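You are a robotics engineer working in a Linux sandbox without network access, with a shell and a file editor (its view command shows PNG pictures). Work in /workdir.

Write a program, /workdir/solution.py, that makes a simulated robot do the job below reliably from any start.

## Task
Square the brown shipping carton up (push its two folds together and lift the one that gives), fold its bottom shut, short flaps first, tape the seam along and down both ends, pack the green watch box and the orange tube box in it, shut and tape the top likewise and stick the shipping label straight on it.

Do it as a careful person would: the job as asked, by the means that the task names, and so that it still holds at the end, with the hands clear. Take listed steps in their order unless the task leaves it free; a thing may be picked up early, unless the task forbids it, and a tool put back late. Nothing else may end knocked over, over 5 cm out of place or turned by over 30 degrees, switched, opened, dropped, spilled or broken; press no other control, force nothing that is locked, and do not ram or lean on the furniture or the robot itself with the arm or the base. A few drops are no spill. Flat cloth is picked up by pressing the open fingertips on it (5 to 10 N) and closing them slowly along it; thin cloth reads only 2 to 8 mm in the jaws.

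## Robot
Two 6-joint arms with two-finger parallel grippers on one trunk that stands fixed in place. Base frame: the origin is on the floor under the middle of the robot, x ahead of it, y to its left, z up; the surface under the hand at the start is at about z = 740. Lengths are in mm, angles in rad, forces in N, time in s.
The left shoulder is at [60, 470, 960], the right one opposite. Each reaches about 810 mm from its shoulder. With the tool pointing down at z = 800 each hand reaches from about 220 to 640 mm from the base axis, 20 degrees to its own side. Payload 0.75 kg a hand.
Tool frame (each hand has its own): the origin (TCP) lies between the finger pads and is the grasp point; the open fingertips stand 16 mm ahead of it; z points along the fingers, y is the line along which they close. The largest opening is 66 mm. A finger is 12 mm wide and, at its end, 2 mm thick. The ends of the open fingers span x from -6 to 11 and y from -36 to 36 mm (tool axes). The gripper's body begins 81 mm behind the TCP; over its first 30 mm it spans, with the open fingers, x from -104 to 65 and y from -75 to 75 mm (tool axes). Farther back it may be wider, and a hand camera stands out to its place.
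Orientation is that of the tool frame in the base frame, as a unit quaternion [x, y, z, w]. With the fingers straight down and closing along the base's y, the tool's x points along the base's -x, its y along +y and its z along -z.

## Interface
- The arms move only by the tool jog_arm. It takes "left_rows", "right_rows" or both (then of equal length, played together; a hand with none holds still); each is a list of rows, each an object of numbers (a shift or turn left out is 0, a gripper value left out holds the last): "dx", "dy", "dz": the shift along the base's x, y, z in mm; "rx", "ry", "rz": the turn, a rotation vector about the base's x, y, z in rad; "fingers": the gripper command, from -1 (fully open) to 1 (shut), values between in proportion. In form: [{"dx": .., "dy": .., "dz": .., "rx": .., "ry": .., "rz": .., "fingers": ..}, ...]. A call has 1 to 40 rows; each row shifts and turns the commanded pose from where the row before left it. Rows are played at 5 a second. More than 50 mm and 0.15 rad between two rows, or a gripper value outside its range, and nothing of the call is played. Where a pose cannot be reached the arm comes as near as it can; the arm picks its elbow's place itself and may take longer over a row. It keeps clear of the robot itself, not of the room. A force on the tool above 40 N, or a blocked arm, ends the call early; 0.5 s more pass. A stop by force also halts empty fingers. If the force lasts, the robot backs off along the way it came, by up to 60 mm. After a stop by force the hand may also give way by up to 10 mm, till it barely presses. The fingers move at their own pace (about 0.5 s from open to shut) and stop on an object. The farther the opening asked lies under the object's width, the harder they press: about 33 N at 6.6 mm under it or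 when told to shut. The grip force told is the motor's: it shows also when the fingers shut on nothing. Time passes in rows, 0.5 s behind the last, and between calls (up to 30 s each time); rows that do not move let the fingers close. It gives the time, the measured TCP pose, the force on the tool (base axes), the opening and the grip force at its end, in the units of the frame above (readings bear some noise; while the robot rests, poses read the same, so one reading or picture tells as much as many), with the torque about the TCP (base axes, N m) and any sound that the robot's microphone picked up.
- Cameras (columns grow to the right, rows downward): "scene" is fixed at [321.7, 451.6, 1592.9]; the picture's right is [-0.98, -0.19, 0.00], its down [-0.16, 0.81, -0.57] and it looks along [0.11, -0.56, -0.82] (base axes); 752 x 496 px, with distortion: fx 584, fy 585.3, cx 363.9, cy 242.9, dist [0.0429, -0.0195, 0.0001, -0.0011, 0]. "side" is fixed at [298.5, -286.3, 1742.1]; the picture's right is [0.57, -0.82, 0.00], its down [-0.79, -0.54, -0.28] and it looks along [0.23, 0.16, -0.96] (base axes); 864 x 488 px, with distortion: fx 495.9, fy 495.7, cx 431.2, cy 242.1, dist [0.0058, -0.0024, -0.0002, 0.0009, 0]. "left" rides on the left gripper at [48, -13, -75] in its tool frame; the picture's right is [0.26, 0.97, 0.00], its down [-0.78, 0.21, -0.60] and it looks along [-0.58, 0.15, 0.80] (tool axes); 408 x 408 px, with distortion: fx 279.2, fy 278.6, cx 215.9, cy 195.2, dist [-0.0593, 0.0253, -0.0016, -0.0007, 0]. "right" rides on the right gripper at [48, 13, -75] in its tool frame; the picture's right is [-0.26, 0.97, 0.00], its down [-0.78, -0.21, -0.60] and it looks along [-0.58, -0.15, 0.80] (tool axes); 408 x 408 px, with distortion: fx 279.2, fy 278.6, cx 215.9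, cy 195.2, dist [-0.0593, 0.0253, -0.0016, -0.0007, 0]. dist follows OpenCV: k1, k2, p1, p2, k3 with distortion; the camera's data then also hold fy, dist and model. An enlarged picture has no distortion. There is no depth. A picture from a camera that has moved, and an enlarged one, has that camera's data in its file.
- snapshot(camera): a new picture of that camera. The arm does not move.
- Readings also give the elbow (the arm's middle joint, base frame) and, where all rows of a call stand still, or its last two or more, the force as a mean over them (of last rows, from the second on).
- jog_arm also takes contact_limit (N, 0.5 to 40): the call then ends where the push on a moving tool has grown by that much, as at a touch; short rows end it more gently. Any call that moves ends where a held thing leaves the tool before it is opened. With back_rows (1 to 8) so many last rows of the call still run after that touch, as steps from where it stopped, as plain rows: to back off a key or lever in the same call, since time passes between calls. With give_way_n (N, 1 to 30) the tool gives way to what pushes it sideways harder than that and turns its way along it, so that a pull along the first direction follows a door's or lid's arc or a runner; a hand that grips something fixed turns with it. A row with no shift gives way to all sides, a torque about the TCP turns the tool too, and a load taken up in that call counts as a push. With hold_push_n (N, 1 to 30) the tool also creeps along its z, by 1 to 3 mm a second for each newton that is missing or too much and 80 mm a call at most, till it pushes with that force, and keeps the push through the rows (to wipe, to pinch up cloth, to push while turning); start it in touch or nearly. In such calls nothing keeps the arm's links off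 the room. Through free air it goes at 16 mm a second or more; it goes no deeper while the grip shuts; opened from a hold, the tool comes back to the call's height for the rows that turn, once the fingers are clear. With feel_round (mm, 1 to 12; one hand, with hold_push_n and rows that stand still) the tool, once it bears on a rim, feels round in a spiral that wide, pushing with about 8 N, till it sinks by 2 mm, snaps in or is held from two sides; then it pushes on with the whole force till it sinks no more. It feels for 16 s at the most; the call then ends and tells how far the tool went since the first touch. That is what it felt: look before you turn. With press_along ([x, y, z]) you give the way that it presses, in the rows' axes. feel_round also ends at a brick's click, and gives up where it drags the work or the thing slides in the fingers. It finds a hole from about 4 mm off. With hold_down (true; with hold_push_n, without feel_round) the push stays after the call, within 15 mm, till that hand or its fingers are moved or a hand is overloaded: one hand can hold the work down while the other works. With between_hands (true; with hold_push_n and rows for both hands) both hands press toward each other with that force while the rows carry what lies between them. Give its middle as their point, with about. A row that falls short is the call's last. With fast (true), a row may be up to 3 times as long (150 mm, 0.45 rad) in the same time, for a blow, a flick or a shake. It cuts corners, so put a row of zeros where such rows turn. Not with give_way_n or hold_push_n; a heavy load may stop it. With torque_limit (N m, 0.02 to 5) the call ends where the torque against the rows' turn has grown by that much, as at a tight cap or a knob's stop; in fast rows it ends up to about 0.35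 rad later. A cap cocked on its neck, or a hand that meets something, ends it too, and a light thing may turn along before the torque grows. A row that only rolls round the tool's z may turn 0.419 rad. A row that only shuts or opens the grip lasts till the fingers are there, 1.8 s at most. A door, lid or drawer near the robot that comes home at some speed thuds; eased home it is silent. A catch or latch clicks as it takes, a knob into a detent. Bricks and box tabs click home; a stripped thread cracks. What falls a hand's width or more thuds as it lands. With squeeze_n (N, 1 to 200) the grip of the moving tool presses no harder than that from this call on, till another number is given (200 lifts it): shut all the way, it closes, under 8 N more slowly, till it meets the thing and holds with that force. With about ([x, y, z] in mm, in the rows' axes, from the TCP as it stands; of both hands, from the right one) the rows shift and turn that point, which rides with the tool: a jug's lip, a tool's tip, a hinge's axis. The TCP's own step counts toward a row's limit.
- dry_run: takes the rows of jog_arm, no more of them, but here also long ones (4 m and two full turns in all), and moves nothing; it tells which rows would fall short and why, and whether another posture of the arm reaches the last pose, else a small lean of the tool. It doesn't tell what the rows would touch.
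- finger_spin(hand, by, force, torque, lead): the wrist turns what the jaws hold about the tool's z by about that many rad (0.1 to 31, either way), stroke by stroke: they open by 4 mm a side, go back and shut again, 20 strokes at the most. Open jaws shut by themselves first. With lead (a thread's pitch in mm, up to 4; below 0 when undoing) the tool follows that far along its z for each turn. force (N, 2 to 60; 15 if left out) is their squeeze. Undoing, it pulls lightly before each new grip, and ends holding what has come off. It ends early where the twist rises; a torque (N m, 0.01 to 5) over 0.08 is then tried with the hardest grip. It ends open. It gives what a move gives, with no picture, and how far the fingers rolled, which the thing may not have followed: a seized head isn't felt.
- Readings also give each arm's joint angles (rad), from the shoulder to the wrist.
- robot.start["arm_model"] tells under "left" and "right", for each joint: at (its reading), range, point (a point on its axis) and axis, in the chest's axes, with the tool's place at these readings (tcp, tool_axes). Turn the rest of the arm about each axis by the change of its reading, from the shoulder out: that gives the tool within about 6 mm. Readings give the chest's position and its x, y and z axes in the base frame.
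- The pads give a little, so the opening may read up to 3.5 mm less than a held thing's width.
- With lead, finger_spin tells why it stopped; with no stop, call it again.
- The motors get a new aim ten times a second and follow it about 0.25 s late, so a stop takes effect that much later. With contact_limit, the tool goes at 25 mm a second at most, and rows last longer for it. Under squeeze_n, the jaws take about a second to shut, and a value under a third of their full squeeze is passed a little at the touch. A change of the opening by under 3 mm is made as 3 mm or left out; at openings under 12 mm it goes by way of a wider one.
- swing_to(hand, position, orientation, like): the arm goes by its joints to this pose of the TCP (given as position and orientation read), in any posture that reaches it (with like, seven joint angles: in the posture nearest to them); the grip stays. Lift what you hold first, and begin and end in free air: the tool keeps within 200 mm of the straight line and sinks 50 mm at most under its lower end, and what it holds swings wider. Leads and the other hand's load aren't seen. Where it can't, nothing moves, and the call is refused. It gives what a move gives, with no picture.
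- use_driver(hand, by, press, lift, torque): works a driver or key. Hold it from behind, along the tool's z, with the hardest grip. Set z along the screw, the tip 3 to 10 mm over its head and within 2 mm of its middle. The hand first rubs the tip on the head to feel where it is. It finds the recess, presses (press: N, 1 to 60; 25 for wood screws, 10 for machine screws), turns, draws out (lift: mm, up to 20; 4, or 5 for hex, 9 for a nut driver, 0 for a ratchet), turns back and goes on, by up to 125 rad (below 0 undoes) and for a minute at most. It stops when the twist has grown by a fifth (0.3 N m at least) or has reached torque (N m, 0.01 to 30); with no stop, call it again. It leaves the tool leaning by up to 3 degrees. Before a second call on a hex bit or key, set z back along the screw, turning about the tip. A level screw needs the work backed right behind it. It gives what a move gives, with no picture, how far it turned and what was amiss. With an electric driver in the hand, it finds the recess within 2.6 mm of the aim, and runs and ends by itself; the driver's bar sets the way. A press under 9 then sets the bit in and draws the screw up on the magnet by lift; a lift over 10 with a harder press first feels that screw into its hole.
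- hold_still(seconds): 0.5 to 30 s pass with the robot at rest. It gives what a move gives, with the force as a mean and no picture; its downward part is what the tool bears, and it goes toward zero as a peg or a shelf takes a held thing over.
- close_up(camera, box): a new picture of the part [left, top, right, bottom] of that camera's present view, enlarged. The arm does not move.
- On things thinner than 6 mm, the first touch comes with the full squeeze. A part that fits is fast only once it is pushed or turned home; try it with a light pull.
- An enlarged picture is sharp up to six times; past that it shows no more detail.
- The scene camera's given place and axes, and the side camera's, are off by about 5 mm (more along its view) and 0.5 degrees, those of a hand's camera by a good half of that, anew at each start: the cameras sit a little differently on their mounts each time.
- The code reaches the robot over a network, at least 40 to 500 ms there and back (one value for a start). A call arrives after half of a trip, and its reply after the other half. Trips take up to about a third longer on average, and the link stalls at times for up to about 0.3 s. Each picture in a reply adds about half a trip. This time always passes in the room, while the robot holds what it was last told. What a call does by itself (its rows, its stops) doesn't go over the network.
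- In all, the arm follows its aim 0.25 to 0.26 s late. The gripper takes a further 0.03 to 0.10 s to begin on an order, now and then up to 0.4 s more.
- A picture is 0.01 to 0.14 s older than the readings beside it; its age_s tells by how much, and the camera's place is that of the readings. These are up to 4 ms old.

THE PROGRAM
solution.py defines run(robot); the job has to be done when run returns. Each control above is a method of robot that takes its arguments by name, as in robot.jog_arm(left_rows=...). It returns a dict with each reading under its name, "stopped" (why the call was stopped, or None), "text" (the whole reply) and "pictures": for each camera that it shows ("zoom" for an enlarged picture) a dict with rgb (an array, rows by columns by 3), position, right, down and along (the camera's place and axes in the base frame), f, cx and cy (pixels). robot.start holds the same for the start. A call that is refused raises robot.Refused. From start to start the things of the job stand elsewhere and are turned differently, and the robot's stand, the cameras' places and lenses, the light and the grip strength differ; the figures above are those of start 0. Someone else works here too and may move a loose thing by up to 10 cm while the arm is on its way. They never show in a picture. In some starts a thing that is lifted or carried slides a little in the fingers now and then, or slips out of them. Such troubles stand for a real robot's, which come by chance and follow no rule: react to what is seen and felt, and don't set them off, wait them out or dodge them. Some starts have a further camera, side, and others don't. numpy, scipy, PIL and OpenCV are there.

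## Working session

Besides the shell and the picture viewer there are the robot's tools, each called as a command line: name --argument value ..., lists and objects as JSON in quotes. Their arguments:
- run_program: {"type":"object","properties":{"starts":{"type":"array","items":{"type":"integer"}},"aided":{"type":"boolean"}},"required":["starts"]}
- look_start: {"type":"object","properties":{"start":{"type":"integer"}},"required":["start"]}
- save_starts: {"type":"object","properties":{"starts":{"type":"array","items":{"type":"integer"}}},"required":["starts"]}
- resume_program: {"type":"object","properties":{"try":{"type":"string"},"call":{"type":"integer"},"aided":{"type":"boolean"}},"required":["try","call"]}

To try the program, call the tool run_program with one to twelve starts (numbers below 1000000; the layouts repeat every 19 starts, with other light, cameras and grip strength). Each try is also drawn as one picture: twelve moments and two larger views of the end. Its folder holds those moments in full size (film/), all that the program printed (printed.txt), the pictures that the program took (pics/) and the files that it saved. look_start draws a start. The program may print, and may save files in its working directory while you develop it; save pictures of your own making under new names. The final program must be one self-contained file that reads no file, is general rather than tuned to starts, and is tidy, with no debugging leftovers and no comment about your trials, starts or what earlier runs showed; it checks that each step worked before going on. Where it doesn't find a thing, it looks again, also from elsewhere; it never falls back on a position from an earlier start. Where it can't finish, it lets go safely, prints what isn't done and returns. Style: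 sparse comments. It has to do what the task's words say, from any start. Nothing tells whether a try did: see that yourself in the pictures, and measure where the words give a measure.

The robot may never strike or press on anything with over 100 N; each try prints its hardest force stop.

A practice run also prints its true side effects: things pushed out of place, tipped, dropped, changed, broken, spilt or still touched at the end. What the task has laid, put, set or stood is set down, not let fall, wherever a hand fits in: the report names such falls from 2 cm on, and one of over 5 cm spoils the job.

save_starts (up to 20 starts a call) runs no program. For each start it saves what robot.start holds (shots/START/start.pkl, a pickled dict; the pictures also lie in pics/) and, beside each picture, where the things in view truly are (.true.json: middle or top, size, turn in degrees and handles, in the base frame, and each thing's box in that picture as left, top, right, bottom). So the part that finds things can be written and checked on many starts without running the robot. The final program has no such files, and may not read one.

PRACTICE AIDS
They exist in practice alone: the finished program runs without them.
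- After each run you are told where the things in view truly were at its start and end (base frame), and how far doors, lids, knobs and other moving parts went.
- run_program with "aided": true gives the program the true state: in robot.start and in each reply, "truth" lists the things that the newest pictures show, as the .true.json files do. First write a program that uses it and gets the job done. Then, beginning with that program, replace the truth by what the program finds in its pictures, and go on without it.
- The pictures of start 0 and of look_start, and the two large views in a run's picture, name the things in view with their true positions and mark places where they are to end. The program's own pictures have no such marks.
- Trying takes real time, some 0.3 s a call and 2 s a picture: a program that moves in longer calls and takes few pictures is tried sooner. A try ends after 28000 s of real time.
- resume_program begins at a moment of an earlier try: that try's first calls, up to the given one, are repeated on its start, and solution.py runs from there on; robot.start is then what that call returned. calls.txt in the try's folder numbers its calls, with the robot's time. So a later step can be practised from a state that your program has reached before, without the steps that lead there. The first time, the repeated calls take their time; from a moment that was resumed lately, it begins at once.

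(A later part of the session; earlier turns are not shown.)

```bash
cd /workdir && for d in runs/058*; do echo $d; grep -A1 -E "^gun  |^ready|^after|TAPE" $d/log.txt | grep -E "roller|TAPE" | sed -E 's/ +roller \[[^]]*\] off in gun//; s/ T \[.*//' | paste -sd' ' | sed -E 's/ +/ /g; s/TAPE \(([A-Za-z]*),\)/\1\n/g'; done; sed -n '/== 4/,$p' runs/058_start48/log.txt | cut -c1-200 | sed -n '120,200p' | grep -v "^fold"
```

```text
runs/058_start38
 [ 2 -2 0] turn [ 0.1 -0.5 -0.3] [ 0 -3 0] turn [ 0.1 -0.5 -0.4] [2 9 2] turn [ 0. -0.2 3. ] TAPE (np.True_,) [2 1 0] turn [ 0.1 -0.6 0.6] [ 0 1 -1] turn [ 0. -0.1 0.6] [ 1 9 -2] turn [-0.2 0.9 3. ] TAPE (np.True_,)
runs/058_start39
 [2 2 5] turn [ 0.3 -1.8 0.9] [1 3 7] turn [ 0.3 -1.5 0.9] [ 3 14 6] turn [ 0.2 -0.9 4.8] TAPE (np.True_,) [2 2 2] turn [ 0.1 -0.8 1. ] [ 1 2 -4] turn [-0.1 0.6 0.7] [ 2 4 -4] turn [-0.2 0.9 1.7] TAPE (np.True_,)
runs/058_start41
 [-4 0 3] turn [ 0.3 -1.4 -0.1] [-2 -1 5] turn [ 0.1 -0.4 -0.1] [-7 12 -6] turn [-0.1 0.7 3. ] TAPE (np.True_,) [-4 0 6] turn [ 0.3 -1.8 0.1] [ 1 0 -7] turn [-0.3 1.9 0. ] [ -4 8 -13] turn [-0.3 1.5 1.9] TAPE (np.True_,)
runs/058_start43
 [-2 5 3] turn [ 0.1 -0.6 1.8] [0 3 6] turn [ 0.2 -0.9 1.5] [ 5 16 1] turn [-0.2 0.9 5.8] False
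 [-4 -1 4] turn [ 0.2 -1.2 -0.1] [-1 -2 6] turn [ 0.2 -1.2 -0.2] [ 5 13 5] turn [ 0.1 -0.5 4.9] TAPE (np.True_,) [-5 0 2] turn [ 0.1 -0.8 0.3] [ 0 -2 -12] turn [-0.4 2.5 -0.1] [ 4 6 -11] turn [-0.4 2.1 2.4] False
 [-5 -2 6] turn [ 0.3 -1.5 -0.4] [-3 -4 8] turn [ 0.3 -1.5 -0.6] [2 9 1] turn [-0.1 0.6 3.3] TAPE (np.True_,)
runs/058_start45
 [-3 -4 8] turn [ 0.4 -2.3 -0.8] [-1 -1 9] turn [ 0.3 -1.7 0. ] [ 1 12 7] turn [ 0.2 -1.3 4.3] TAPE (np.True_,) [-6 -1 2] turn [ 0.1 -0.7 -0.2] [-4 -2 3] turn [ 0.1 -0.7 -0.1] [-3 5 0] turn [-0. 0.2 2.2] TAPE (np.True_,)
runs/058_start46
 [ 1 4 -3] turn [-0.1 0.6 -0.1] [ 4 -2 -5] turn [-0.1 0.6 -0.4] [-11 13 -26] turn [-0.7 3.6 3.7] TAPE (np.True_,)
runs/058_start48
 [ 4 13 -26] turn [-1.2 6.5 4.1] [ 5 8 -23] turn [-1.2 6.5 3.2] [ -1 10 -23] turn [-1.1 6.2 3.7] False
 [ -7 4 -53] turn [-1.4 7.5 1.3] [ -7 -3 -53] turn [-1.6 8.6 -0.3] [ -8 8 -22] turn [ 0.4 -2. 3.1]
runs/058_start50
 [ 3 -2 2] turn [ 0.2 -1.1 -0.2] [-1 -5 2] turn [ 0.1 -0.3 -0.8] [ 1 9 10] turn [ 0.2 -1.3 3.5] TAPE (np.True_,)
runs/058_start51
 [-5 -1 -2] turn [-0.1 0.3 -0.3] [ 2 -3 -35] turn [-1.3 7.3 -0.4] [ 7 25 -36] turn [-1.2 6.5 7.5] False
 [-2 -3 3] turn [ 0.1 -0.8 -0.9] [-4 2 5] turn [ 0.2 -1.1 0.3] [-1 1 5] turn [ 0.1 -0.7 0.4] [1 8 4] turn [ 0.2 -1.2 2.6] TAPE (np.True_,) [-3 1 0] turn [ 0. -0.1 0.2] [0 0 2] turn [ 0.1 -0.6 0.2] [ 1 5 -2] turn [ 0. -0.2 1.7] TAPE (np.True_,)
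runs/058_start52
 [3 4 2] turn [ 0.2 -1.2 1.1] [0 0 3] turn [ 0.1 -0.7 0.3] [ 2 15 4] turn [ 0.1 -0.5 4.6] TAPE (np.True_,) [ 0 0 -2] turn [ 0. -0.2 0.1] [-3 -4 -2] turn [-0.1 0.5 -0.8] [0 7 6] turn [ 0.3 -1.5 2.5] False
 [ 5 9 -6] turn [-0.3 1.7 2.6] [ 3 8 -5] turn [-0.3 1.9 2.6] [ 5 16 -6] turn [-0.5 2.8 5.2] TAPE (np.True_,) [3 3 2] turn [ 0.2 -1.1 0.7] [ 0 -1 1] turn [ 0.1 -0.4 -0.1] [ 3 11 6] turn [ 0.2 -1.2 3.7] False
 [4 2 5] turn [ 0.3 -1.8 0.6] [1 0 3] turn [ 0.1 -0.8 0.4] [ 5 15 5] turn [ 0.1 -0.6 4.7] TAPE (np.True_,) [2 1 0] turn [ 0.2 -0.8 0.3] [-1 -2 0] turn [ 0. -0.3 -0.4] [2 9 6] turn [ 0.2 -1.3 2.9] False
 [ 2 7 -4] turn [-0.1 0.7 2.2] [-1 4 -4] turn [-0.2 1.2 1.4] [ 1 11 3] turn [ 0. -0.2 3.7] TAPE (np.True_,) [ 2 0 -1] turn [ 0.1 -0.3 -0. ] [-1 -1 0] turn [ 0. -0.2 -0. ] [ 2 10 4] turn [ 0.2 -0.8 3.2] False
 [ 1 -1 0] turn [ 0.1 -0.4 -0.2] [-2 -2 0] turn [ 0.1 -0.3 -0.2] [1 8 2] turn [ 0. -0.1 2.8] TAPE (np.True_,)
runs/058_start55
 [ 2 -1 5] turn [ 0.3 -1.7 -0.3] [2 0 5] turn [ 0.2 -1. -0.2] [-1 24 -8] turn [-0.3 1.6 7. ] False
 [1 4 7] turn [ 0.4 -2.2 1.2] [1 4 9] turn [ 0.4 -2. 0.9] [-4 18 -9] turn [-0.3 1.7 5.3] TAPE (np.True_,) [0 3 1] turn [ 0.2 -1. 0.6] [ 6 -2 -6] turn [-0.2 0.9 -0.6] [ 5 13 -8] turn [-0.1 0.8 3.8] False
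 [ 6 10 -7] turn [-0.4 2. 2.9] [ 4 8 -18] turn [-0.9 4.8 2.5] [ 0 12 -16] turn [-0.6 3.1 3.6] TAPE (np.True_,)
runs/058_start56
 [ 2 -2 1] turn [ 0.1 -0.6 -0.1] [ 1 1 -2] turn [-0.1 0.4 0.6] [1 6 1] turn [-0. 0. 2.1] TAPE (np.True_,) [ 2 2 -1] turn [ 0. -0.1 1.1] [0 1 0] turn [ 0. -0. 0.7] [1 7 3] turn [ 0.1 -0.4 2.4] TAPE (np.True_,)
      roller [ 198 -362  -11] off in gun [ -7   4 -53] turn [-1.4  7.5  1.3] T [-0.1  0.2  0. ]
ready      t=586 L [ -4 -23   2] [-1  0 15] R [144  -1 -63] [ 4  1 -4] op 21.6 [371 -99 922] yaw 3 tilt 0 skew 2 [90 86 90 90] [0 1 0 1]
      roller [140  52 -57] off in gun [ -7  -3 -53] turn [-1.6  8.6 -0.3] T [-0.1  0.2  0. ]
116 -52 80 t=588 L [ -4 -22   2] [-2  1 16] R [114  -2 -57] [13  5 -4] op 22.0 [371 -99 922] yaw 3 tilt 0 skew 2 [90 86 90 90] [0 1 0 1]
      roller [122  49 -51] off in gun [ -5   9 -51] turn [-1.4  7.9  3.2] T [-0.1 -0.8 -0.2]
116 -36 80 t=590 L [ -3 -23   2] [-2  0 15] R [114  -3 -40] [ 6  0 -8] op 22.0 [371 -99 922] yaw 3 tilt 0 skew 2 [90 86 90 90] [0 1 0 1]
      roller [124  48 -34] off in gun [ -4  11 -51] turn [-1.5  8.   3.9] T [-0.  -0.8 -0.4]
116 -20 80 t=591 L [ -3 -22   2] [-2  0 15] R [113  -2 -25] [ 4 -1 -8] op 22.2 [371 -99 922] yaw 3 tilt 0 skew 2 [90 86 90 90] [0 1 0 1]
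      roller [122  48 -20] off in gun [ -5  10 -51] turn [-1.4  7.8  3.3] T [-0.1 -0.8 -0.4]
116 -5 80  t=593 L [ -3 -22   2] [-3  0 13] R [112  -2  -4] [ 1 -3 -7] op 22.2 [371 -99 922] yaw 3 tilt 0 skew 1 [90 86 90 90] [0 1 0 1]
      roller [120  43   1] off in gun [ -4   8 -45] turn [-1.1  6.2  3.1] T [-0.  -0.6 -0.2]
116 6 80   t=594 L [ -3 -22   2] [-2  1 15] R [110  -2   9] [-2 -5 -9] op 22.0 [371 -99 922] yaw 3 tilt 0 skew 2 [90 86 90 90] [0 1 0 1]
      roller [117  33  12] off in gun [ -2   7 -35] turn [-0.5  2.8  2.5] T [-0.2 -0.5 -0.3]
113 16 79  t=595 L [ -3 -22   2] [-4  2 16] R [111  -1  10] [12  3 -3] op 21.8 [371 -99 922] yaw 3 tilt 0 skew 2 [90 86 90 90] [0 1 0 1]
      roller [113  31  14] off in gun [ -4   2 -32] turn [-0.3  1.8  1.1] T [-0.3 -0.3 -0.1]
104 16 77  t=596 L [ -3 -22   2] [-2  1 15] R [102   2  17] [ 8  3 -2] op 21.8 [371 -99 922] yaw 3 tilt 0 skew 2 [90 86 90 90] [0 1 0 1]
      roller [100  25  19] off in gun [ -3  -2 -23] turn [ 0.2 -1.1 -0.2] T [-0.4  0.  -0. ]
104 20 77  t=597 L [ -3 -22   2] [-2  1 15] R [97  4 18] [ 5  2 -4] op 21.6 [371 -99 922] yaw 3 tilt 0 skew 2 [90 86 90 90] [0 1 0 1]
      roller [94 25 21] off in gun [ -4  -3 -21] turn [ 0.3 -1.6 -0.4] T [-0.2 -0.  -0.1]
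104 24 77  t=598 L [ -3 -22   2] [-2  0 15] R [91  3 19] [ 1  1 -5] op 21.6 [371 -99 922] yaw 3 tilt 0 skew 2 [90 86 90 90] [0 1 0 1]
      roller [89 24 22] off in gun [ -4  -2 -21] turn [ 0.3 -1.7 -0.2] T [-0.1  0.  -0.1]
102 11 75  t=599 L [ -3 -22   2] [-2  0 14] R [88  5 11] [5 3 3] op 21.6 [371 -99 922] yaw 3 tilt 0 skew 2 [90 90 90 90] [0 1 0 1]
      roller [87 24 14] off in gun [ -3   0 -19] turn [ 0.4 -2.   0.3] T [-0.   0.1  0.1]
70 11 62   t=602 L [ -3 -22   2] [ 0 -3 14] R [68 -6 12] [10  7  3] op 21.6 [371 -99 922] yaw 3 tilt 0 skew 2 [90 89 90 90] [0 1 0 1]
      roller [66 17 15] off in gun [ -4  -1 -23] turn [ 0.2 -1.1 -0. ] T [ 0.2 -0.3 -0.1]
  NOTE heard: rip
aside      t=606 L [ -5 -22   2] [ 0 -3 15] R [ 46 -67  10] [1 2 0] op 21.6 [377 -32 922] yaw 4 tilt 0 skew 3 [90 88 90 90] [0 3 0 0]
      roller [ 44 -39  14] off in gun [ -4   0 -28] turn [-0.2  0.9  0.3] T [ 0.1 -0.1  0. ]
45 11 56   t=609 L [ -5 -23   2] [ 0 -1 15] R [ 26 -66  10] [4 2 2] op 21.6 [377 -32 922] yaw 4 tilt 0 skew 3 [90 88 90 90] [0 3 0 0]
      roller [ 25 -39  14] off in gun [ -4   1 -27] turn [-0.1  0.4  0.8] T [-0.  -0.2  0.1]
20 11 51   t=611 L [ -5 -23   2] [ 0 -1 14] R [ 13 -75   8] [8 4 0] op 22.0 [377 -32 922] yaw 4 tilt 0 skew 3 [90 88 90 90] [0 3 0 0]
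      roller [ 16 -44  14] off in gun [ -4   6 -30] turn [-0.3  1.6  2.6] T [ 0.2 -0.7 -0. ]
-5 11 46   t=613 L [ -5 -22   2] [ 0 -1 14] R [-20 -66   6] [3 3 1] op 22.0 [377 -32 922] yaw 4 tilt 0 skew 3 [90 88 90 90] [0 3 0 0]
      roller [-17 -45  14] off in gun [ -4   7 -21] turn [ 0.3 -1.5  3.1] T [-0.1 -0.3 -0.1]
after      t=614 L [ -5 -22   2] [-1 -1 15] R [-27 -62   2] [1 3 1] op 22.2 [377 -32 922] yaw 4 tilt 0 skew 3 [90 88 90 90] [0 3 0 0]
      roller [-30 -40  14] off in gun [ -8   8 -22] turn [ 0.4 -2.   3.1] T [ 0.  -0.4  0.1]
  NOTE heard: snap
-36 11 28  t=616 L [ -5 -22   2] [ 0 -2 15] R [-54 -64   6] [2 3 1] op 22.0 [377 -32 922] yaw 4 tilt 0 skew 3 [90 88 90 90] [0 3 0 0]
      roller [-54 -48  13] off in gun [ -3   6 -16] turn [ 0.5 -2.7  2.7] T [-0.1 -0.4  0.1]
-68 11 28  t=618 L [ -5 -22   2] [ 0 -2 15] R [-84 -66   6] [1 4 1] op 22.0 [377 -32 922] yaw 4 tilt 0 skew 3 [90 88 90 90] [0 3 0 0]
      roller [-84 -49  13] off in gun [ -3   6 -16] turn [ 0.4 -2.4  2.9] T [-0.  -0.5  0. ]
-100 11 28 t=620 L [ -5 -22   2] [-1 -2 15] R [-127  -68   -8] [ 2  0 -2] op 21.6 [377 -32 922] yaw 4 tilt 0 skew 3 [90 88 90 90] [0 3 0 0]
      roller [-131  -51   -7] off in gun [ -5  -2 -17] turn [ 0.4 -2.4  0.5] T [-0.1  0.2  0.1]
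-121 11 28 t=622 L [ -5 -22   2] [-1 -1 14] R [-137  -72   -4] [ 1 -3 -4] op 21.6 [377 -32 922] yaw 4 tilt 0 skew 3 [90 88 90 90] [0 3 0 0]
      roller [-142  -57   -4] off in gun [ -5  -2 -15] turn [ 0.5 -2.7  0.4] T [-0.2  0.4  0. ]
-121 -10 28 t=623 L [ -5 -22   2] [-1 -1 14] R [-136  -66  -17] [ 0  1 -2] op 21.6 [377 -32 922] yaw 4 tilt 0 skew 3 [90 88 90 90] [0 3 0 0]
      roller [-141  -47  -17] off in gun [ -4  -3 -18] turn [ 0.4 -2.   0.1] T [-0.2  0.4  0. ]
-116 -18 28 t=624 L [ -5 -23   2] [ 0 -2 14] R [-117  -74  -17] [-2 -1 -2] op 21.6 [377 -31 922] yaw 4 tilt 0 skew 3 [90 88 90 90] [ 0  3  0 -1]
      roller [-123  -58  -18] off in gun [ -5  -4 -16] turn [ 0.5 -2.6 -0.2] T [-0.2  0.6 -0. ]
-116 -35 28 t=625 L [ -5 -23   2] [ 0 -1 14] R [-117  -69  -34] [-3  0 -1] op 21.6 [377 -31 922] yaw 4 tilt 0 skew 3 [90 88 90 90] [ 0  3  0 -1]
      roller [-124  -51  -36] off in gun [ -6  -5 -18] turn [ 0.4 -2.  -0.6] T [-0.2  0.7  0. ]
-116 -52 28 t=626 L [ -5 -23   2] [ 0 -2 15] R [-117  -68  -52] [-3  0 -1] op 21.6 [377 -31 922] yaw 4 tilt 0 skew 3 [90 88 90 90] [ 0  3  0 -1]
      roller [-123  -51  -53] off in gun [ -6  -4 -17] turn [ 0.4 -2.2 -0.4] T [-0.2  0.7  0.1]
near leg   t=626 L [ -5 -23   2] [ 0 -2 15] R [-117  -68  -52] [-3  0 -1] op 21.6 [377 -31 922] yaw 4 tilt 0 skew 3 [90 88 90 90] [ 0  3  0 -1]
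      roller [-123  -51  -53] off in gun [ -6  -4 -17] turn [ 0.4 -2.2 -0.4] T [-0.2  0.7  0.1]
taped      t=629 L [ -5 -23   2] [-1 -1 14] R [-155  -60   45] [ 1  1 -8] op 21.6 [377 -31 922] yaw 4 tilt 0 skew 3 [90 88 90 90] [ 0  3  0 -1]
      roller [-163  -44   44] off in gun [ -6  -5 -17] turn [ 0.4 -2.4 -0.5] T [-0.1  0.3  0.1]
  NOTE stopped in row 2 (right hand): the force on the tool passed its limit at 46 N (the readings are from after the stop); the commanded pose is now the measured one
gun down   t=639 L [ -5 -23   1] [ 1 -1  1] op 21.6 [377 -32 922] yaw 4 tilt 0 skew 3 [90 88 90 90] [0 2 0 0]
  NOTE heard: rip
  fit  views 3 clear -0.10 shown 2.5 err [   4 -512  -15] -11 skew 0 [-2 37 -2 47]
  fit  views 3 clear -0.10 shown 0.9 err [ -35 -669  -15] 0 skew 0 [-2 37 -2 47]
  fit  views 3 clear -0.11 shown 2.7 err [  93 -444  -15] -1 skew 0 [-2 37 -2 47]
  fit  views 3 clear -0.11 shown 0.8 err [-154 -668  -15] -37 skew 0 [-2 37 -2 47]
  fit  views 3 clear -0.08 shown 3.0 err [  15 -415  -15] -14 skew 0 [-2 37 -2 47]
  fit  views 3 clear -0.12 shown 1.0 err [-152 -669  -15] 17 skew 0 [-2 37 -2 47]
  fit  views 3 clear -0.12 shown 3.0 err [  39 -448  -15] 13 skew 0 [-2 37 -2 47]
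  fit  views 3 clear -0.13 shown 0.7 err [-154 -662  -15] -16 skew 0 [-2 37 -2 47]
  fit  views 3 clear -0.11 shown 2.7 err [   4 -432  -15] 33 skew 0 [-2 37 -2 47]
  fit  views 3 clear -0.12 shown 1.3 err [-154 -668  -15] 18 skew 0 [-2 37 -2 47]
TROUBLE the carton is not to be seen standing
trouble    t=688 L [-34 -41 129] [1 0 0] op 66.0 [332 375 937] yaw -8 tilt 18 skew 3 [90 53 90 43] [0 1 0 0]
  fit  views 3 clear -0.07 shown 2.2 err [   5 -538  -15] -1 skew 0 [-2 37 -2 47]
  fit  views 3 clear -0.13 shown 0.6 err [-146 -667  -15] 23 skew 0 [-2 37 -2 47]
  fit  views 3 clear -0.09 shown 2.8 err [  72 -424  -15] 7 skew 0 [-2 37 -2 47]
  fit  views 3 clear -0.11 shown 0.7 err [-150 -668  -15] 23 skew 0 [-2 37 -2 47]
  fit  views 3 clear -0.05 shown 2.8 err [   7 -495  -15] 10 skew 0 [-2 37 -2 47]
  fit  views 3 clear -0.12 shown 0.7 err [-154 -669  -15] 22 skew 0 [-2 37 -2 47]
  fit  views 3 clear -0.03 shown 2.4 err [ -11 -441  -15] 5 skew 0 [-2 37 -2 47]
  fit  views 3 clear -0.14 shown 0.7 err [-154 -669  -15] -20 skew 0 [-2 37 -2 47]
  fit  views 3 clear -0.08 shown 2.8 err [  19 -413  -15] -7 skew 0 [-2 37 -2 47]
```

```bash
cd /workdir && cat src/28_sight.py; cat dev/exp.py
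```

```text
def sample(image, uv, order=1):
    return map_coordinates(image, [uv[..., 1], uv[..., 0]], order=order)


def ramp(value, low, high):
    return np.clip((value - low) / (high - low), 0, 1)


def on_table(pose, P):
    """Points of a thing that lies at pose (x, y, yaw); pose may be a stack of poses."""
    pose, P = np.asarray(pose, float), np.asarray(P, float)
    x, y, yaw = np.moveaxis(pose, -1, 0)[(..., *[None] * (P.ndim - 1))]
    c, s = np.cos(yaw), np.sin(yaw)
    return np.stack([x + c * P[..., 0] - s * P[..., 1], y + s * P[..., 0] + c * P[..., 1], TABLE + P[..., 2] + 0 * x], -1)


def raw_tones(cam):
    L = np.log(cv2.GaussianBlur(cam.rgb.astype(np.float32), (0, 0), 0.7) + 4)
    return np.dstack([L[..., 0] - L[..., 2], L[..., 1] - (L[..., 0] + L[..., 2]) / 2, L.mean(2)])


def table_tone(cam, free):
    uv = cam.project(corners(range(300, 620, 6), range(-600, 300, 6), (TABLE,)))
    u, v = uv[sample(free, uv, 0) > 0].round().astype(int).T
    tones = raw_tones(cam)[v, u] if len(u) > 150 else raw_tones(cam)[free > 0]
    return np.median(tones[tones[:, 0] < np.percentile(tones[:, 0], 15) + 0.15], 0)


class View:
    """A picture's colours against the table's grey, each from 0 to 1, and its edges."""

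    def __init__(self, cam, free, grey):
        self.cam, self.free, self.grey = cam, free, grey
        self.tones = tones = (raw_tones(cam) - grey).astype(np.float32)
        warm, green, light = np.moveaxis(tones, 2, 0)
        lit, pale = ramp(light, -2.2, -1.6), ramp(warm, 0.36, 0.24) * ramp(green, 0.2, 0.1)
        self.colours = {'brown': ramp(warm, 0.24, 0.4) * ramp(green, -0.2, -0.1) * ramp(green, 0.4, 0.3) * lit,
                        'orange': ramp(warm + 0.75 * np.minimum(light + 0.4, 0), 0.64, 0.76) * ramp(green, -0.25, -0.15) * lit,
                        'red': ramp(warm, 0.6, 0.9) * ramp(green, -0.2, -0.3) * lit,
                        'green': ramp(green - 0.25 * warm, 0.15, 0.3) * lit,
                        'white': ramp(light, -0.1, 0.25) * pale,
                        'dark': ramp(light, -0.15, -0.45) * pale}
        self.colours['card'] = self.colours['brown'] * (1 - self.colours['orange'])
        for name in GOODS:  # white letters break these colours up
            self.colours[name] = cv2.morphologyEx(self.colours[name], cv2.MORPH_CLOSE, np.ones((9, 9)))
        gx, gy = (cv2.Sobel(tones * np.float32([1.5, 2.5, 1]), -1, *d, scale=1 / 8) for d in ((1, 0), (0, 1)))
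        self.tensor = [(a * b).sum(2) for a, b in ((gx, gx), (gx, gy), (gy, gy))]

    def without(self, parts):
        view = copy.copy(self)
        view.free = self.free * ~paint(self.cam, parts, 2)
        return view

    def likeness(self, weights):
        return (weights.get('else', 0) + sum(w * self.colours[name] for name, w in weights.items() if name != 'else')) * self.free

    def contrast(self, P, along):
        """How clear an edge runs through each point, from 0 to 1, and whether the point shows."""
        uv = self.cam.project(P)
        t = self.cam.project(P + along) - uv
        xx, xy, yy = (sample(image, uv) for image in self.tensor)
        square = (t ** 2).sum(-1) + 1e-9
        across = (xx * t[..., 1] ** 2 - 2 * xy * t[..., 0] * t[..., 1] + yy * t[..., 0] ** 2) / square
        strength = np.sqrt(np.maximum(0, across - 2 * (xx + yy - across)))
        return strength / (strength + 0.06), sample(self.free, uv, 0)


def lines(ends, step=7):
    """Points along these lines, and their directions."""
    rows = [np.r_[p, unit(np.subtract(b, a))] for a, b in ends for p in np.linspace(a, b, int(math.dist(a, b) / step) + 2)[1:-1]]
    return np.array(rows)


def block_edges(parts, step=7):
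    first, second = np.array([(i, i | k) for k in (1, 2, 4) for i in range(8) if not i & k]).T
    A, D = parts[:, first].reshape(-1, 3), (parts[:, second] - parts[:, first]).reshape(-1, 3)
    length = np.linalg.norm(D, axis=1)
    count = np.where(length > 10, np.ceil(length / step), 0).astype(int)
    i = np.repeat(np.arange(len(A)), count)
    t = (np.arange(len(i)) - (np.cumsum(count) - count)[i] + 0.5) / count[i]
    return np.c_[A[i] + t[:, None] * D[i], D[i] / length[i, None]]


def circle(x, y, z, radius, count):
    return np.array([(x + radius * math.cos(a), y + radius * math.sin(a), z, -math.sin(a), math.cos(a), 0) for a in np.arange(count) * 2 * math.pi / count])


def hidden(eye, P, parts):
    """Which points lie behind these blocks."""
    axes = parts[:, 8:]
    spans = axes @ parts[:, :8].transpose(0, 2, 1)
    start, run = np.einsum('kij,nj->nki', axes, P), np.einsum('kij,nj->nki', axes, eye - P) + 1e-9
    t = np.stack([(spans.min(2) + 0.6 - start) / run, (spans.max(2) - 0.6 - start) / run])
    return (np.maximum(t.min(0).max(2), 0) < t.max(0).min(2)).any(1)


def poses_round(pose, step, turn, n, turns=None):
    turns = n if turns is None else turns
    return pose + corners(*[np.arange(-k, k + 1) * d for k, d in ((n, step), (n, step), (turns, turn))])


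class Model:
    """A thing's look. patches: (points, weights of the colours there); edges: points and directions; body: blocks that hide its edges."""

    def __init__(self, patches, edges, body=solids()):
        self.patches, self.edges, self.body = patches, edges, body
        self.radius = np.linalg.norm(edges[:, :2], axis=1).max()

    def colour_score(self, views, poses, thin=1):
        total = 0
        for P, weights in self.patches:
            P = P[::thin]
            for view in views:
                image = view.likeness(weights)
                total += np.concatenate([sample(image, view.cam.project(on_table(some, P)), int(thin == 1)).mean(1)
                                         for some in np.array_split(poses, len(poses) // 4000 + 1)])
        return total

    def resemblance(self, views, pose):
        """The share of the best possible colour score that the thing reaches, where it shows."""
        best = sum((max(0, *[w for name, w in weights.items() if name != 'else']) + weights.get('else', 0))
                   * sample(view.free, view.cam.project(on_table(pose, P)), 0).mean() for P, weights in self.patches for view in views)
        return self.colour_score(views, pose[None])[0] / max(best, 0.05)

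    def edge_score(self, views, poses):
        """The edges' clearness, summed over the views, and how much of them shows."""
        total, shown = 0, 0
        for view in views:
            middle = poses[len(poses) // 2]
            E = self.edges[~hidden(rot_z(-middle[2]) @ (view.cam.pos - on_table(middle, 0 * Z)), self.edges[:, :3], self.body)]
            P = on_table(poses, E[:, :3])
            clear, free = view.contrast(P, on_table(poses, E[:, :3] + E[:, 3:]) - P)
            total, shown = total + ((clear - 0.15) * free).mean(1), shown + free.mean(1)
        return total, shown

    def search(self, views, low, high, step, yaws):
        """The likeliest few poses in a region, by colour alone."""
        poses = corners(np.arange(low[0], high[0], step), np.arange(low[1], high[1], step), yaws)
        score, found = self.colour_score(views, poses, 3), []
        for _ in range(4):
            found.append(poses[score.argmax()])
            score[np.linalg.norm((poses - found[-1]) * (1, 1, self.radius), axis=1) < 3 * step] = -9
        return found

    def fit(self, views, guesses, reach=12.0):
        """The best pose near the guesses, the clearness of its edges there and how much of them shows."""
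        fits = []
        for pose in guesses:
            step = reach / 3
            while step > 0.2:
                poses = poses_round(pose, step, step / self.radius, 3 if step > 1.2 else 1)
                edges, shown = self.edge_score(views, poses) if step < 5 else (0, 0)
                score = self.colour_score(views, poses) + 2 * edges
                pose, step = poses[score.argmax()], step / 2
            fits.append((score.max(), pose, edges[score.argmax()] / max(shown[score.argmax()], 0.01), shown[score.argmax()]))
        return max(fits, key=lambda fit: fit[0])[1:]


def grid(x, y, z, step):
    return corners(*[np.linspace(a, b, max(2, round((b - a) / step) + 1)) for a, b in (x, y)], (z,))


def ring(x, y, z, step=20):
    P = corners(x, y, (z,))[[0, 1, 3, 2, 0]]
    return lines(zip(P, P[1:]), step)


def box_model(name, floor=BOARD[2]):
    """Its top is printed: half in its colour, half in white."""
    (x, y, _), top = GOODS[name] / 2, floor + GOODS[name][2]
    body = block((floor + top) / 2 * Z, np.eye(3), GOODS[name])
    return Model([(grid((3 - x, x - 3), (5, y - 2), top, 5), {name: 1.9, 'else': -0.4}),
                  (grid((3 - x, x - 3), (2 - y, -2), top, 7), {'white': 0.4, name: -0.4, 'brown': -0.5, 'dark': -0.3, 'else': 0.1}),
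                  (ring((-x - 28, x + 28), (-y - 28, y + 28), (floor + top) / 2)[:, :3], {name: -1})], block_edges(body, 5), body)


def leaflet_model():
    (low, a), (high, b), half = (-96, 0), (80, 265), 210
    face = np.array([(low + t * (high - low), y, t * b) for t in np.linspace(0.04, 0.8, 5) for y in np.linspace(6 - half, half - 6, 12)])
    beside = np.vstack([face[::12] - 22 * Y, face[11::12] + 22 * Y, face[:12] * (1, 1, 0) - 25 * X])
    rim = [(high, half, b), (low, half, a), (low, -half, a), (high, -half, b)]
    return Model([(face, {'white': 2, 'card': 0.8, 'else': -0.8}), (beside, {'white': -1})], lines(zip(rim, rim[1:]), 12))


def gun_model():
    handle, hub = solids(corners((-153, -27), (-27.5, -8), (13, 44))), (37, 9.5, 53.5)
    return Model([(circle(*hub, 24, 18)[:, :3], {'red': 2, 'else': -1}), (circle(*hub, 47, 18)[:, :3], {'orange': 1, 'else': -0.5}),
                  (grid((-148, -60), (-23, -12), 44, 8), {'red': 2, 'else': -1})],
                 np.vstack([circle(*hub, 54, 30), circle(*hub, 37, 20), block_edges(handle)]), handle)


def label_model(z=FEEDER[2]):
    """On its dark feeder, or higher up on the carton."""
    x, y = np.outer(LABEL / 2, (-1, 1))
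    round_it = (corners(range(-25, 80, 8), (-52, -45, 45, 52), (z,)), {'dark': 2, 'else': -1}) if z == FEEDER[2] else (ring(x * 1.15, y * 1.2, z)[:, :3], {'brown': 1, 'else': -0.5})
    return Model([(grid(x * 0.9, y * 0.9, z, 12), {'white': 1.5, 'else': -0.5}), round_it], ring(x, y, z, 5))


def board_model():
    x, y = np.outer(BOARD[:2] / 2, (-1, 1))
    return Model([(grid(x * 0.94, y * 0.94, BOARD[2], 20), {'card': 2, 'else': -1}), (ring(x * 1.1, y * 1.1, 0)[:, :3], {'card': -1})], ring(x, y, BOARD[2]))


def flat_model():
    E, N = flat_outline()
    return Model([(grid((-172, 172), (-118, 118), 9, 35), {'card': 2, 'else': -1}), (ring((-190, 190), (-139, 139), 5, 30)[:, :3], {'card': -1})],
                 np.c_[E, np.cross(N, Z)])


def inner_points(parts, step):
    parts = parts.copy()
    parts[:, :8] = 0.92 * parts[:, :8] + 0.08 * parts[:, :8].mean(1, keepdims=True)
    return block_edges(parts, step)[::2, :3]


def carton_model(box):
    body = box.but(p=(box.p[2] - TABLE) * Z, R=np.eye(3)).panels()
    return Model([(inner_points(body, 40), {'brown': 4, 'else': -3})], block_edges(body, 10), body)


def panel_score(views, box, which):
    """How well these panels of the carton agree with the pictures."""
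    body = box.panels()
    E, P, total = block_edges(body[which], 6), inner_points(body[which], 20), 0
    for view in views:
        clear, free = view.contrast(E[:, :3], E[:, 3:])
        uv = view.cam.project(P)
        total += ((clear - 0.17) * free * ~hidden(view.cam.pos, E[:, :3], body)).sum()
        total -= 2 * ((1 - sample(view.colours['brown'], uv)) * sample(view.free, uv, 0) * ~hidden(view.cam.pos, P, box.solid())).sum()
    return total


def tape_edge(views, box, sign):
    """For each view, how well an edge of the tape shows from point to point beside the seam."""
    for view in views:
        P = np.array([[box.at(x, sign * y, CARD) for x in range(-99, 100, 6)] for y in range(20, 29)])
        clear, free = view.contrast(P, box.R[:, 0])
        yield max((clear - 0.17) * free, key=np.sum)


def fit_carton(views, box, wide=False, bends=True):
    """The carton's place, skew and flap angles that fit best, the clearness of its edges and how much of them shows."""
    def place(box, guesses, reach):
        pose, clear, shown = carton_model(box).fit(views, guesses, reach)
        return box.moved(pose), clear, shown

    def bend(side, angles):
        def score(a):
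            tape = 2 * max(0, sum(c.sum() for c in tape_edge(views, box, 2 - side))) if a == 90 else 0
            return tape + panel_score(views, box.but(upper=np.where(np.arange(4) == side, a, box.upper)), [4 + side]) - min(25, 0.6 * abs(a - expected.upper[side]))
        box.upper[side] = max(angles, key=score)

    expected = box
    loose = bends and max(box.lower[LEFT], box.upper[LEFT]) < 80
    guesses = carton_model(box).search(views, box.p - 130, box.p + 130, 12, box.yaw + np.radians(np.arange(-40, 41, 8))) if wide else []
    box, clear, shown = max((place(box.but(skew=box.skew + d), [box.pose] + guesses, 27) for d in ((0, -6, 6) if loose else (0,))), key=lambda fit: fit[1])
    if bends:
        for side in (LEFT, RIGHT):
            bend(side, [*range(-60, 61, 4)] + [90] * int(expected.upper[side] > 80))
        if box.upper[[LEFT, RIGHT]].max() < 80:
            for side in (FAR, NEAR):
                bend(side, range(-20, 141, 4))
        if loose:
            box.skew = max(box.skew + np.arange(-4, 5), key=lambda a: panel_score(views, box.but(skew=a), np.r_[0:4, 8:12]))
        box, clear, shown = place(box, [box.pose], 9)
    return box, clear, shown
class Dev(Truthful, Job):
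    labels = ('laying',)


def run(robot):
    xrun(robot, Dev, 99, STATE)
```

```bash
cd /workdir && cat src/55_survey.py; cat dev/xlib.py
```

```text
# How each thing looks, the region in which it is sought, the step of the search and the yaws.
SOUGHT = {'flat': (flat_model(), (280, -520), (640, 120), 20, np.arange(0, 180, 8)),
          'leaflet': (leaflet_model(), (650, -520), (960, 120), 20, np.arange(-30, 31, 6)),
          'gun': (gun_model(), (280, -780), (620, -250), 12, np.arange(-40, 41, 8)),
          'label': (label_model(), (440, -160), (720, 360), 10, np.arange(-48, 49, 8)),
          'green': (box_model('green'), (210, -130), (600, 420), 9, np.arange(0, 360, 15)),
          'orange': (box_model('orange'), (210, -130), (600, 420), 8, np.arange(0, 360, 15)),
          'board': (board_model(), (270, -60), (540, 360), 15, np.arange(-40, 41, 8))}
SHAPES = {'flat': block(6 * Z, np.eye(3), (SPAN, 258, 12)), 'leaflet': leaflet_solids(), 'gun': placed(GUN, 29 * Z, np.eye(3)),
          'label': np.concatenate([block(vec(26, 0, FEEDER[2] / 2), np.eye(3), FEEDER), block(FEEDER[2] * Z, np.eye(3), (*LABEL, 2))]),
          'board': block(BOARD[2] / 2 * Z, np.eye(3), BOARD),
          **{name: block((BOARD[2] + size[2] / 2) * Z, np.eye(3), size) for name, size in GOODS.items()}}


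class Surveying(Hands):
    def view(self, name, P=None, half=0):
        cam = self.rig.zoom(name, P, half) if half and name not in HANDS else self.rig.look(name)
        free = free_view(self.rig, cam)
        if name not in self.grey:
            self.grey[name] = table_tone(cam, free)
        return View(cam, free, self.grey[name])

    def views(self, points, least=0.25):
        """Pictures from all cameras that see enough of these points."""
        middle = points.mean(0)
        half = np.linalg.norm(points - middle, axis=1).max() + 70
        near = [h for h in HANDS if norm(self.rig.arms[h].point - middle) < 520]
        return [self.view(name, middle, half) for name in [*self.rig.fixed, *near] if self.share(name, points) >= least]

    def watch(self, arm, points, distance, anew=False, steep=False):
        """Takes the hand to where its camera sees the points and the arm hides few of them from the fixed cameras."""
        postures = view_postures(arm, points.mean(0), distance, self.rng, 0.4 if steep else 0.85) + [arm.goal_q] * (not anew and not steep)
        ways = np.array([norm((q - arm.goal_q) * (3, 3, 2, 1, 1.5, 0.7)) for q in postures])
        picks = np.argsort(abs(ways - 2.5 * anew))[:50]
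        gap = clearance(arm, [postures[i] for i in picks], self.around(arm), 66)
        worth = {i: sum((1.5 if name == arm.name else 1) * self.share(name, points, {arm: postures[i]}) for name in (arm.name, *self.rig.fixed))
                 - 0.12 * abs(ways[i] - 2.5 * anew) for i in picks[gap > 35]}
        if worth and ways[max(worth, key=worth.get)]:
            self.travel(arm, postures[max(worth, key=worth.get)], None if len(arm.held) else OPEN)

    def lay(self, name, pose):
        self.poses[name] = pose
        self.things[name] = placed(SHAPES[name], on_table(pose, 0 * Z), rot_z(pose[2]))

    def match(self, name, views, near=None):
        """The thing's pose in these pictures, first sought near its last place, or None."""
        model, low, high, step, yaws = SOUGHT[name]
        others = [self.things[n] for n in self.poses if n in self.things and n not in (name, 'board') and not {n, name} <= set(GOODS)]
        others.append(above(self.carton.panels(), TABLE + 45) if self.carton else solids())
        views = [view.without(np.concatenate(others)) for view in views]
        for wide in [False] * (near is not None) + [True]:
            guesses = model.search(views, low, high, step, np.radians(yaws)) if wide else [near]
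            if name == 'flat' and wide:
                guesses = [guesses[0], guesses[0] + (0, 0, math.pi)]
            pose, clear, shown = model.fit(views, guesses, 1.5 * step)
            if name in GOODS:  # it may rest on the board, on the table or on both
                fits = {floor: box_model(name, floor).fit(views, [pose], 8) for floor in (9, 4, 0)}
                self.floors[name] = max(fits, key=lambda floor: fits[floor][1] + 0.003 * floor)
                pose, clear, shown = fits[self.floors[name]]
            like = model.resemblance(views, pose)
            self.matched(name, views, pose, clear, shown, like)
            if shown > 0.4 and clear > (0.3 if name == 'leaflet' else 0.38) and like > (0.06 if name in ('leaflet', 'orange') else 0.15):
                return vec(*pose[:2], wrap(pose[2]))
        return None

    def matched(self, *found):
        pass

    def find(self, name, arm, first=0, distance=340):
        """Looks for a thing from where the hands are, and then from elsewhere."""
        _, low, high, _, _ = SOUGHT[name]
        for attempt in range(first, 5):
            if name in self.things and attempt < 2:
                points = self.things[name][:, :8].reshape(-1, 3)
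                points = np.vstack([points, (points + points.mean(0)) / 2])
            else:
                points, distance = grid(*(np.array([low, high]).T * 0.8 + np.add(low, high)[:, None] * 0.1), TABLE + 30, 70), 430
            if attempt:
                self.watch(arm, points, distance, attempt > 1)
            self.seen = self.views(points)
            pose = self.match(name, self.seen, self.poses.get(name))
            if pose is not None:
                self.lay(name, pose)
                return pose
        raise Trouble('the %s is not to be seen' % name)

    def still_there(self, name, within=9):
        """A last look from close by, before the hand closes in."""
        before = self.poses[name]
        pose = self.match(name, self.views(block_edges(self.things[name], 40)[:, :3]), before)
        if pose is not None and (norm((pose - before)[:2]) > within or abs(math.sin(pose[2] - before[2])) > within / 75):
            self.lay(name, pose)
            raise Trouble('the %s has been moved' % name)

    def carton_points(self):
        return inner_points(self.carton.panels()[:8], 90)

    def see_carton(self, arm, bends=True):
        """Measures the opened carton; the hand goes to look, and looks again from elsewhere if need be."""
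        for attempt in range(5):
            points = self.carton_points()
            self.watch(arm, np.vstack([points, WORK[::3]]) if attempt > 1 else points, 400 + 20 * attempt, attempt > 0)
            self.seen = self.views(points)
            for wide in (False, True):
                box, clear, shown = fit_carton(self.seen, self.carton, wide, bends)
                self.fitted(box, clear, shown, arm)
                if clear > 0.31 - 0.02 * attempt and shown > 0.6:
                    self.carton = box
                    return
        raise Trouble('the carton is not to be seen standing')

    def fitted(self, *found):
        pass

    def carton_still_there(self):
        self.seen = self.views(self.carton_points())
        pose, clear, shown = carton_model(self.carton).fit(self.seen, [self.carton.pose], 5)
        self.fitted(self.carton.moved(pose), clear, shown, None)
        if shown > 0.4 and clear < 0.21:
            raise Trouble('the carton has been moved')

    def calibrate(self):
        """Finds the arms' and cameras' errors from pictures of the flat carton."""
        rig = self.rig

        def sight(name, pose, wide):
            cam = self.view(name, on_table(pose, 0 * Z), 270).cam
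            found = match_flat(cam, free_view(rig, cam), pose, wide)
            return [(name, cam, found)] if found else []

        pose = self.poses['flat']
        for _ in range(3):
            sights = [s for name in rig.fixed for s in sight(name, pose, 18)]
            for arm, side in ((self.left, 1), (self.right, -1)):
                target = on_table(pose, side * np.clip(-200 - side * pose[1], 0, 100) * np.sign(math.sin(pose[2])) * X)
                postures = view_postures(arm, target, 335, self.rng)
                self.park(self.other(arm))
                postures = telling_views(arm, [q for q, gap in zip(postures, clearance(arm, postures, self.around(arm), 66)) if gap > 40], 6)
                while postures:
                    self.travel(arm, postures.pop(int(np.argmin([abs(q - arm.goal_q).sum() for q in postures]))), OPEN)
                    sights += sight(arm.name, pose, 48)
            self.watch(self.right, on_table(pose, grid((-170, 170), (-120, 120), 5, 60)), 430)
            now = self.match('flat', [self.view(name) for name in rig.fixed], pose)
            if now is not None and norm((now - pose) * (1, 1, 200)) > 12:
                pose = now
            elif min(sum(name == hand for name, _, _ in sights) for hand in HANDS) >= 4:
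                pose, misfit = self.adjust(pose, sights)
                if max(misfit) < 1.5:
                    return self.lay('flat', pose)
        raise Trouble('the arms could not be measured against the cameras')

    def adjust(self, pose, sights):
        return adjust(self.rig, pose, sights)

    def survey(self):
        rig, left, right = self.rig, self.left, self.right
        self.things = {'table': solids(corners((180, 1100), (-900, 900), (300, TABLE))), 'unseen': solids(corners((180, 1100), (-900, 900), (TABLE, TABLE + 90))),
                       'leaflet': placed(leaflet_solids(500), vec(725, -200, TABLE), np.eye(3))}
        self.park(left)
        for attempt in range(3):
            self.watch(right, WORK, 430, attempt > 0)
            views = [self.view(name) for name in rig.fixed]
            for name in ('flat', 'leaflet'):
                pose = self.match(name, views)
                if pose is not None:
                    self.lay(name, pose)
            if 'flat' in self.poses:
                break
        else:
            raise Trouble('the flat carton is not to be seen')
        self.calibrate()
        seen = []
        for arm, names, region in ((right, ['gun'], grid((320, 600), (-680, -400), TABLE + 30, 70)),
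                                   (left, ['label', 'green', 'orange', 'board'], grid((280, 640), (-20, 300), TABLE + 30, 70))):
            self.watch(arm, region, 420)
            views = self.views(region)
            seen += views
            for name in names:
                pose = self.match(name, views)
                self.lay(name, self.find(name, arm, 1) if pose is None else pose)
        seen += [self.view(name) for name in rig.fixed]
        pose = self.match('leaflet', seen, self.poses.get('leaflet'))
        if pose is not None:
            self.lay('leaflet', pose)
        self.edge = table_edge([view.without(np.concatenate([self.things[name] for name in self.poses])) for view in seen])
        del self.things['unseen']
        self.park(left)


import pickle, time, zlib
np.set_printoptions(precision=2, suppress=True, linewidth=200)
_log = []


def print(*a):
    _log.append(' '.join(str(x) for x in a))
    open('log.txt', 'w').write('\n'.join(_log) + '\n')


JOBS = []
TR, RAW, GAUGE = {}, {}, [np.zeros(3), 0.0]
_heard = Rig.heard


def gauged(t):
    R = rot_z(GAUGE[1]); t = dict(t)
    for k in ('centre', 'pivot'):
        if k in t: t[k] = R @ vec(*t[k]) + GAUGE[0]
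    if 'handles' in t: t['handles'] = [R @ vec(*h) + GAUGE[0] for h in t['handles']]
    if 'axis' in t: t['axis'] = R @ vec(*t['axis'])
    if 'yaw' in t: t['yaw'] = t['yaw'] + math.degrees(GAUGE[1])
    return t


def heard(self, r):
    for t in (r.get('truth') or []):
        n = t['name'].replace('brown shipping ', ''); RAW[n] = t; TR[n] = gauged(t)
    for k, n in NAMES.items():
        job = JOBS and JOBS[0]
        if job and k in job.things and k in job.poses and n in TR and any(t['name'] == n for t in r.get('truth') or []):
            d = true_pose(k)[:2] - job.poses[k][:2]
            if norm(d) > 14 and (k, tuple(np.round(d / 10))) not in JOBS:
                JOBS.append((k, tuple(np.round(d / 10)))); print('  MOVED', k, np.round(d), 'yaw', round(TR[n]['yaw']), 'tilt', TR[n].get('tilt'), 'z', TR[n]['centre'][2], 't=%.0f' % self.last['time_s'])
    if 'left_position' in r:
        self.last = r
        self.calls = getattr(self, 'calls', 0) + 1
        extra = [l for l in r['text'].split('\n') if not l.startswith(('left_', 'right_', 'chest', 'time_s', 'left joints', 'right joints', 'truth', 'stops so far'))]
        if any(extra) and self.calls > 1:
            print('  NOTE', ' / '.join(extra)[:200])
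    return _heard(self, r)


Rig.heard = heard


def show(rig, arm, tag=''):
    p, R = arm.pose
    print(tag, arm.name[0], 't=%.0f' % rig.last['time_s'], p, 'lag', arm.goal[0] - p, 'a%.1f' % np.degrees(norm(unrot(R @ arm.goal[1].T))), 'F', arm.force, 'op', arm.opening)


def true_flat():
    if 'carton' not in TR:
        a = rad(TR['carton left wall']['yaw']) if 0 else math.atan2(*(TR['carton back wall']['centre'] - TR['carton left wall']['centre'])[1::-1])
        return vec(*(TR['carton left wall']['centre'][:2] + 105 * rot_z(a)[:2, 0]), a)
    c = TR['carton']; a = rad(c['yaw'])
    return vec(c['centre'][0] + 75 * math.cos(a), c['centre'][1] + 75 * math.sin(a), a)


def ang(n):
    return TR['carton ' + n]['now']


QNEAR = vec(0.6, 0.4, 1.3, 0, 1.2, 0)


def angs():
    return ' '.join('%s=%.0f' % (''.join(w[0] for w in n.split()[1:]), t['now']) for n, t in sorted(TR.items()) if 'now' in t and (abs(t['now']) > 0.5 and 'back wall' not in n))



NAMES = {'green': 'green watch box', 'orange': 'orange tube box', 'gun': 'red tape gun', 'label': 'shipping label', 'board': 'order board', 'leaflet': 'carton leaflet'}


def true_pose(name):
    try:
        if name == 'flat': return true_flat()
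        t = TR[NAMES[name]]
        return vec(*t['centre'][:2], rad(t['yaw'] + 90 * (name in ('label', 'board', 'leaflet'))))
    except KeyError:
        return None


def pack_views(views):
    return [dict(cam={k: v for k, v in v.cam.__dict__.items() if k not in ('rgb', 'given')}, png=cv2.imencode('.jpg', v.cam.rgb[..., ::-1], [1, 96])[1], free=np.packbits(v.free > 0), grey=v.grey) for v in views]
```

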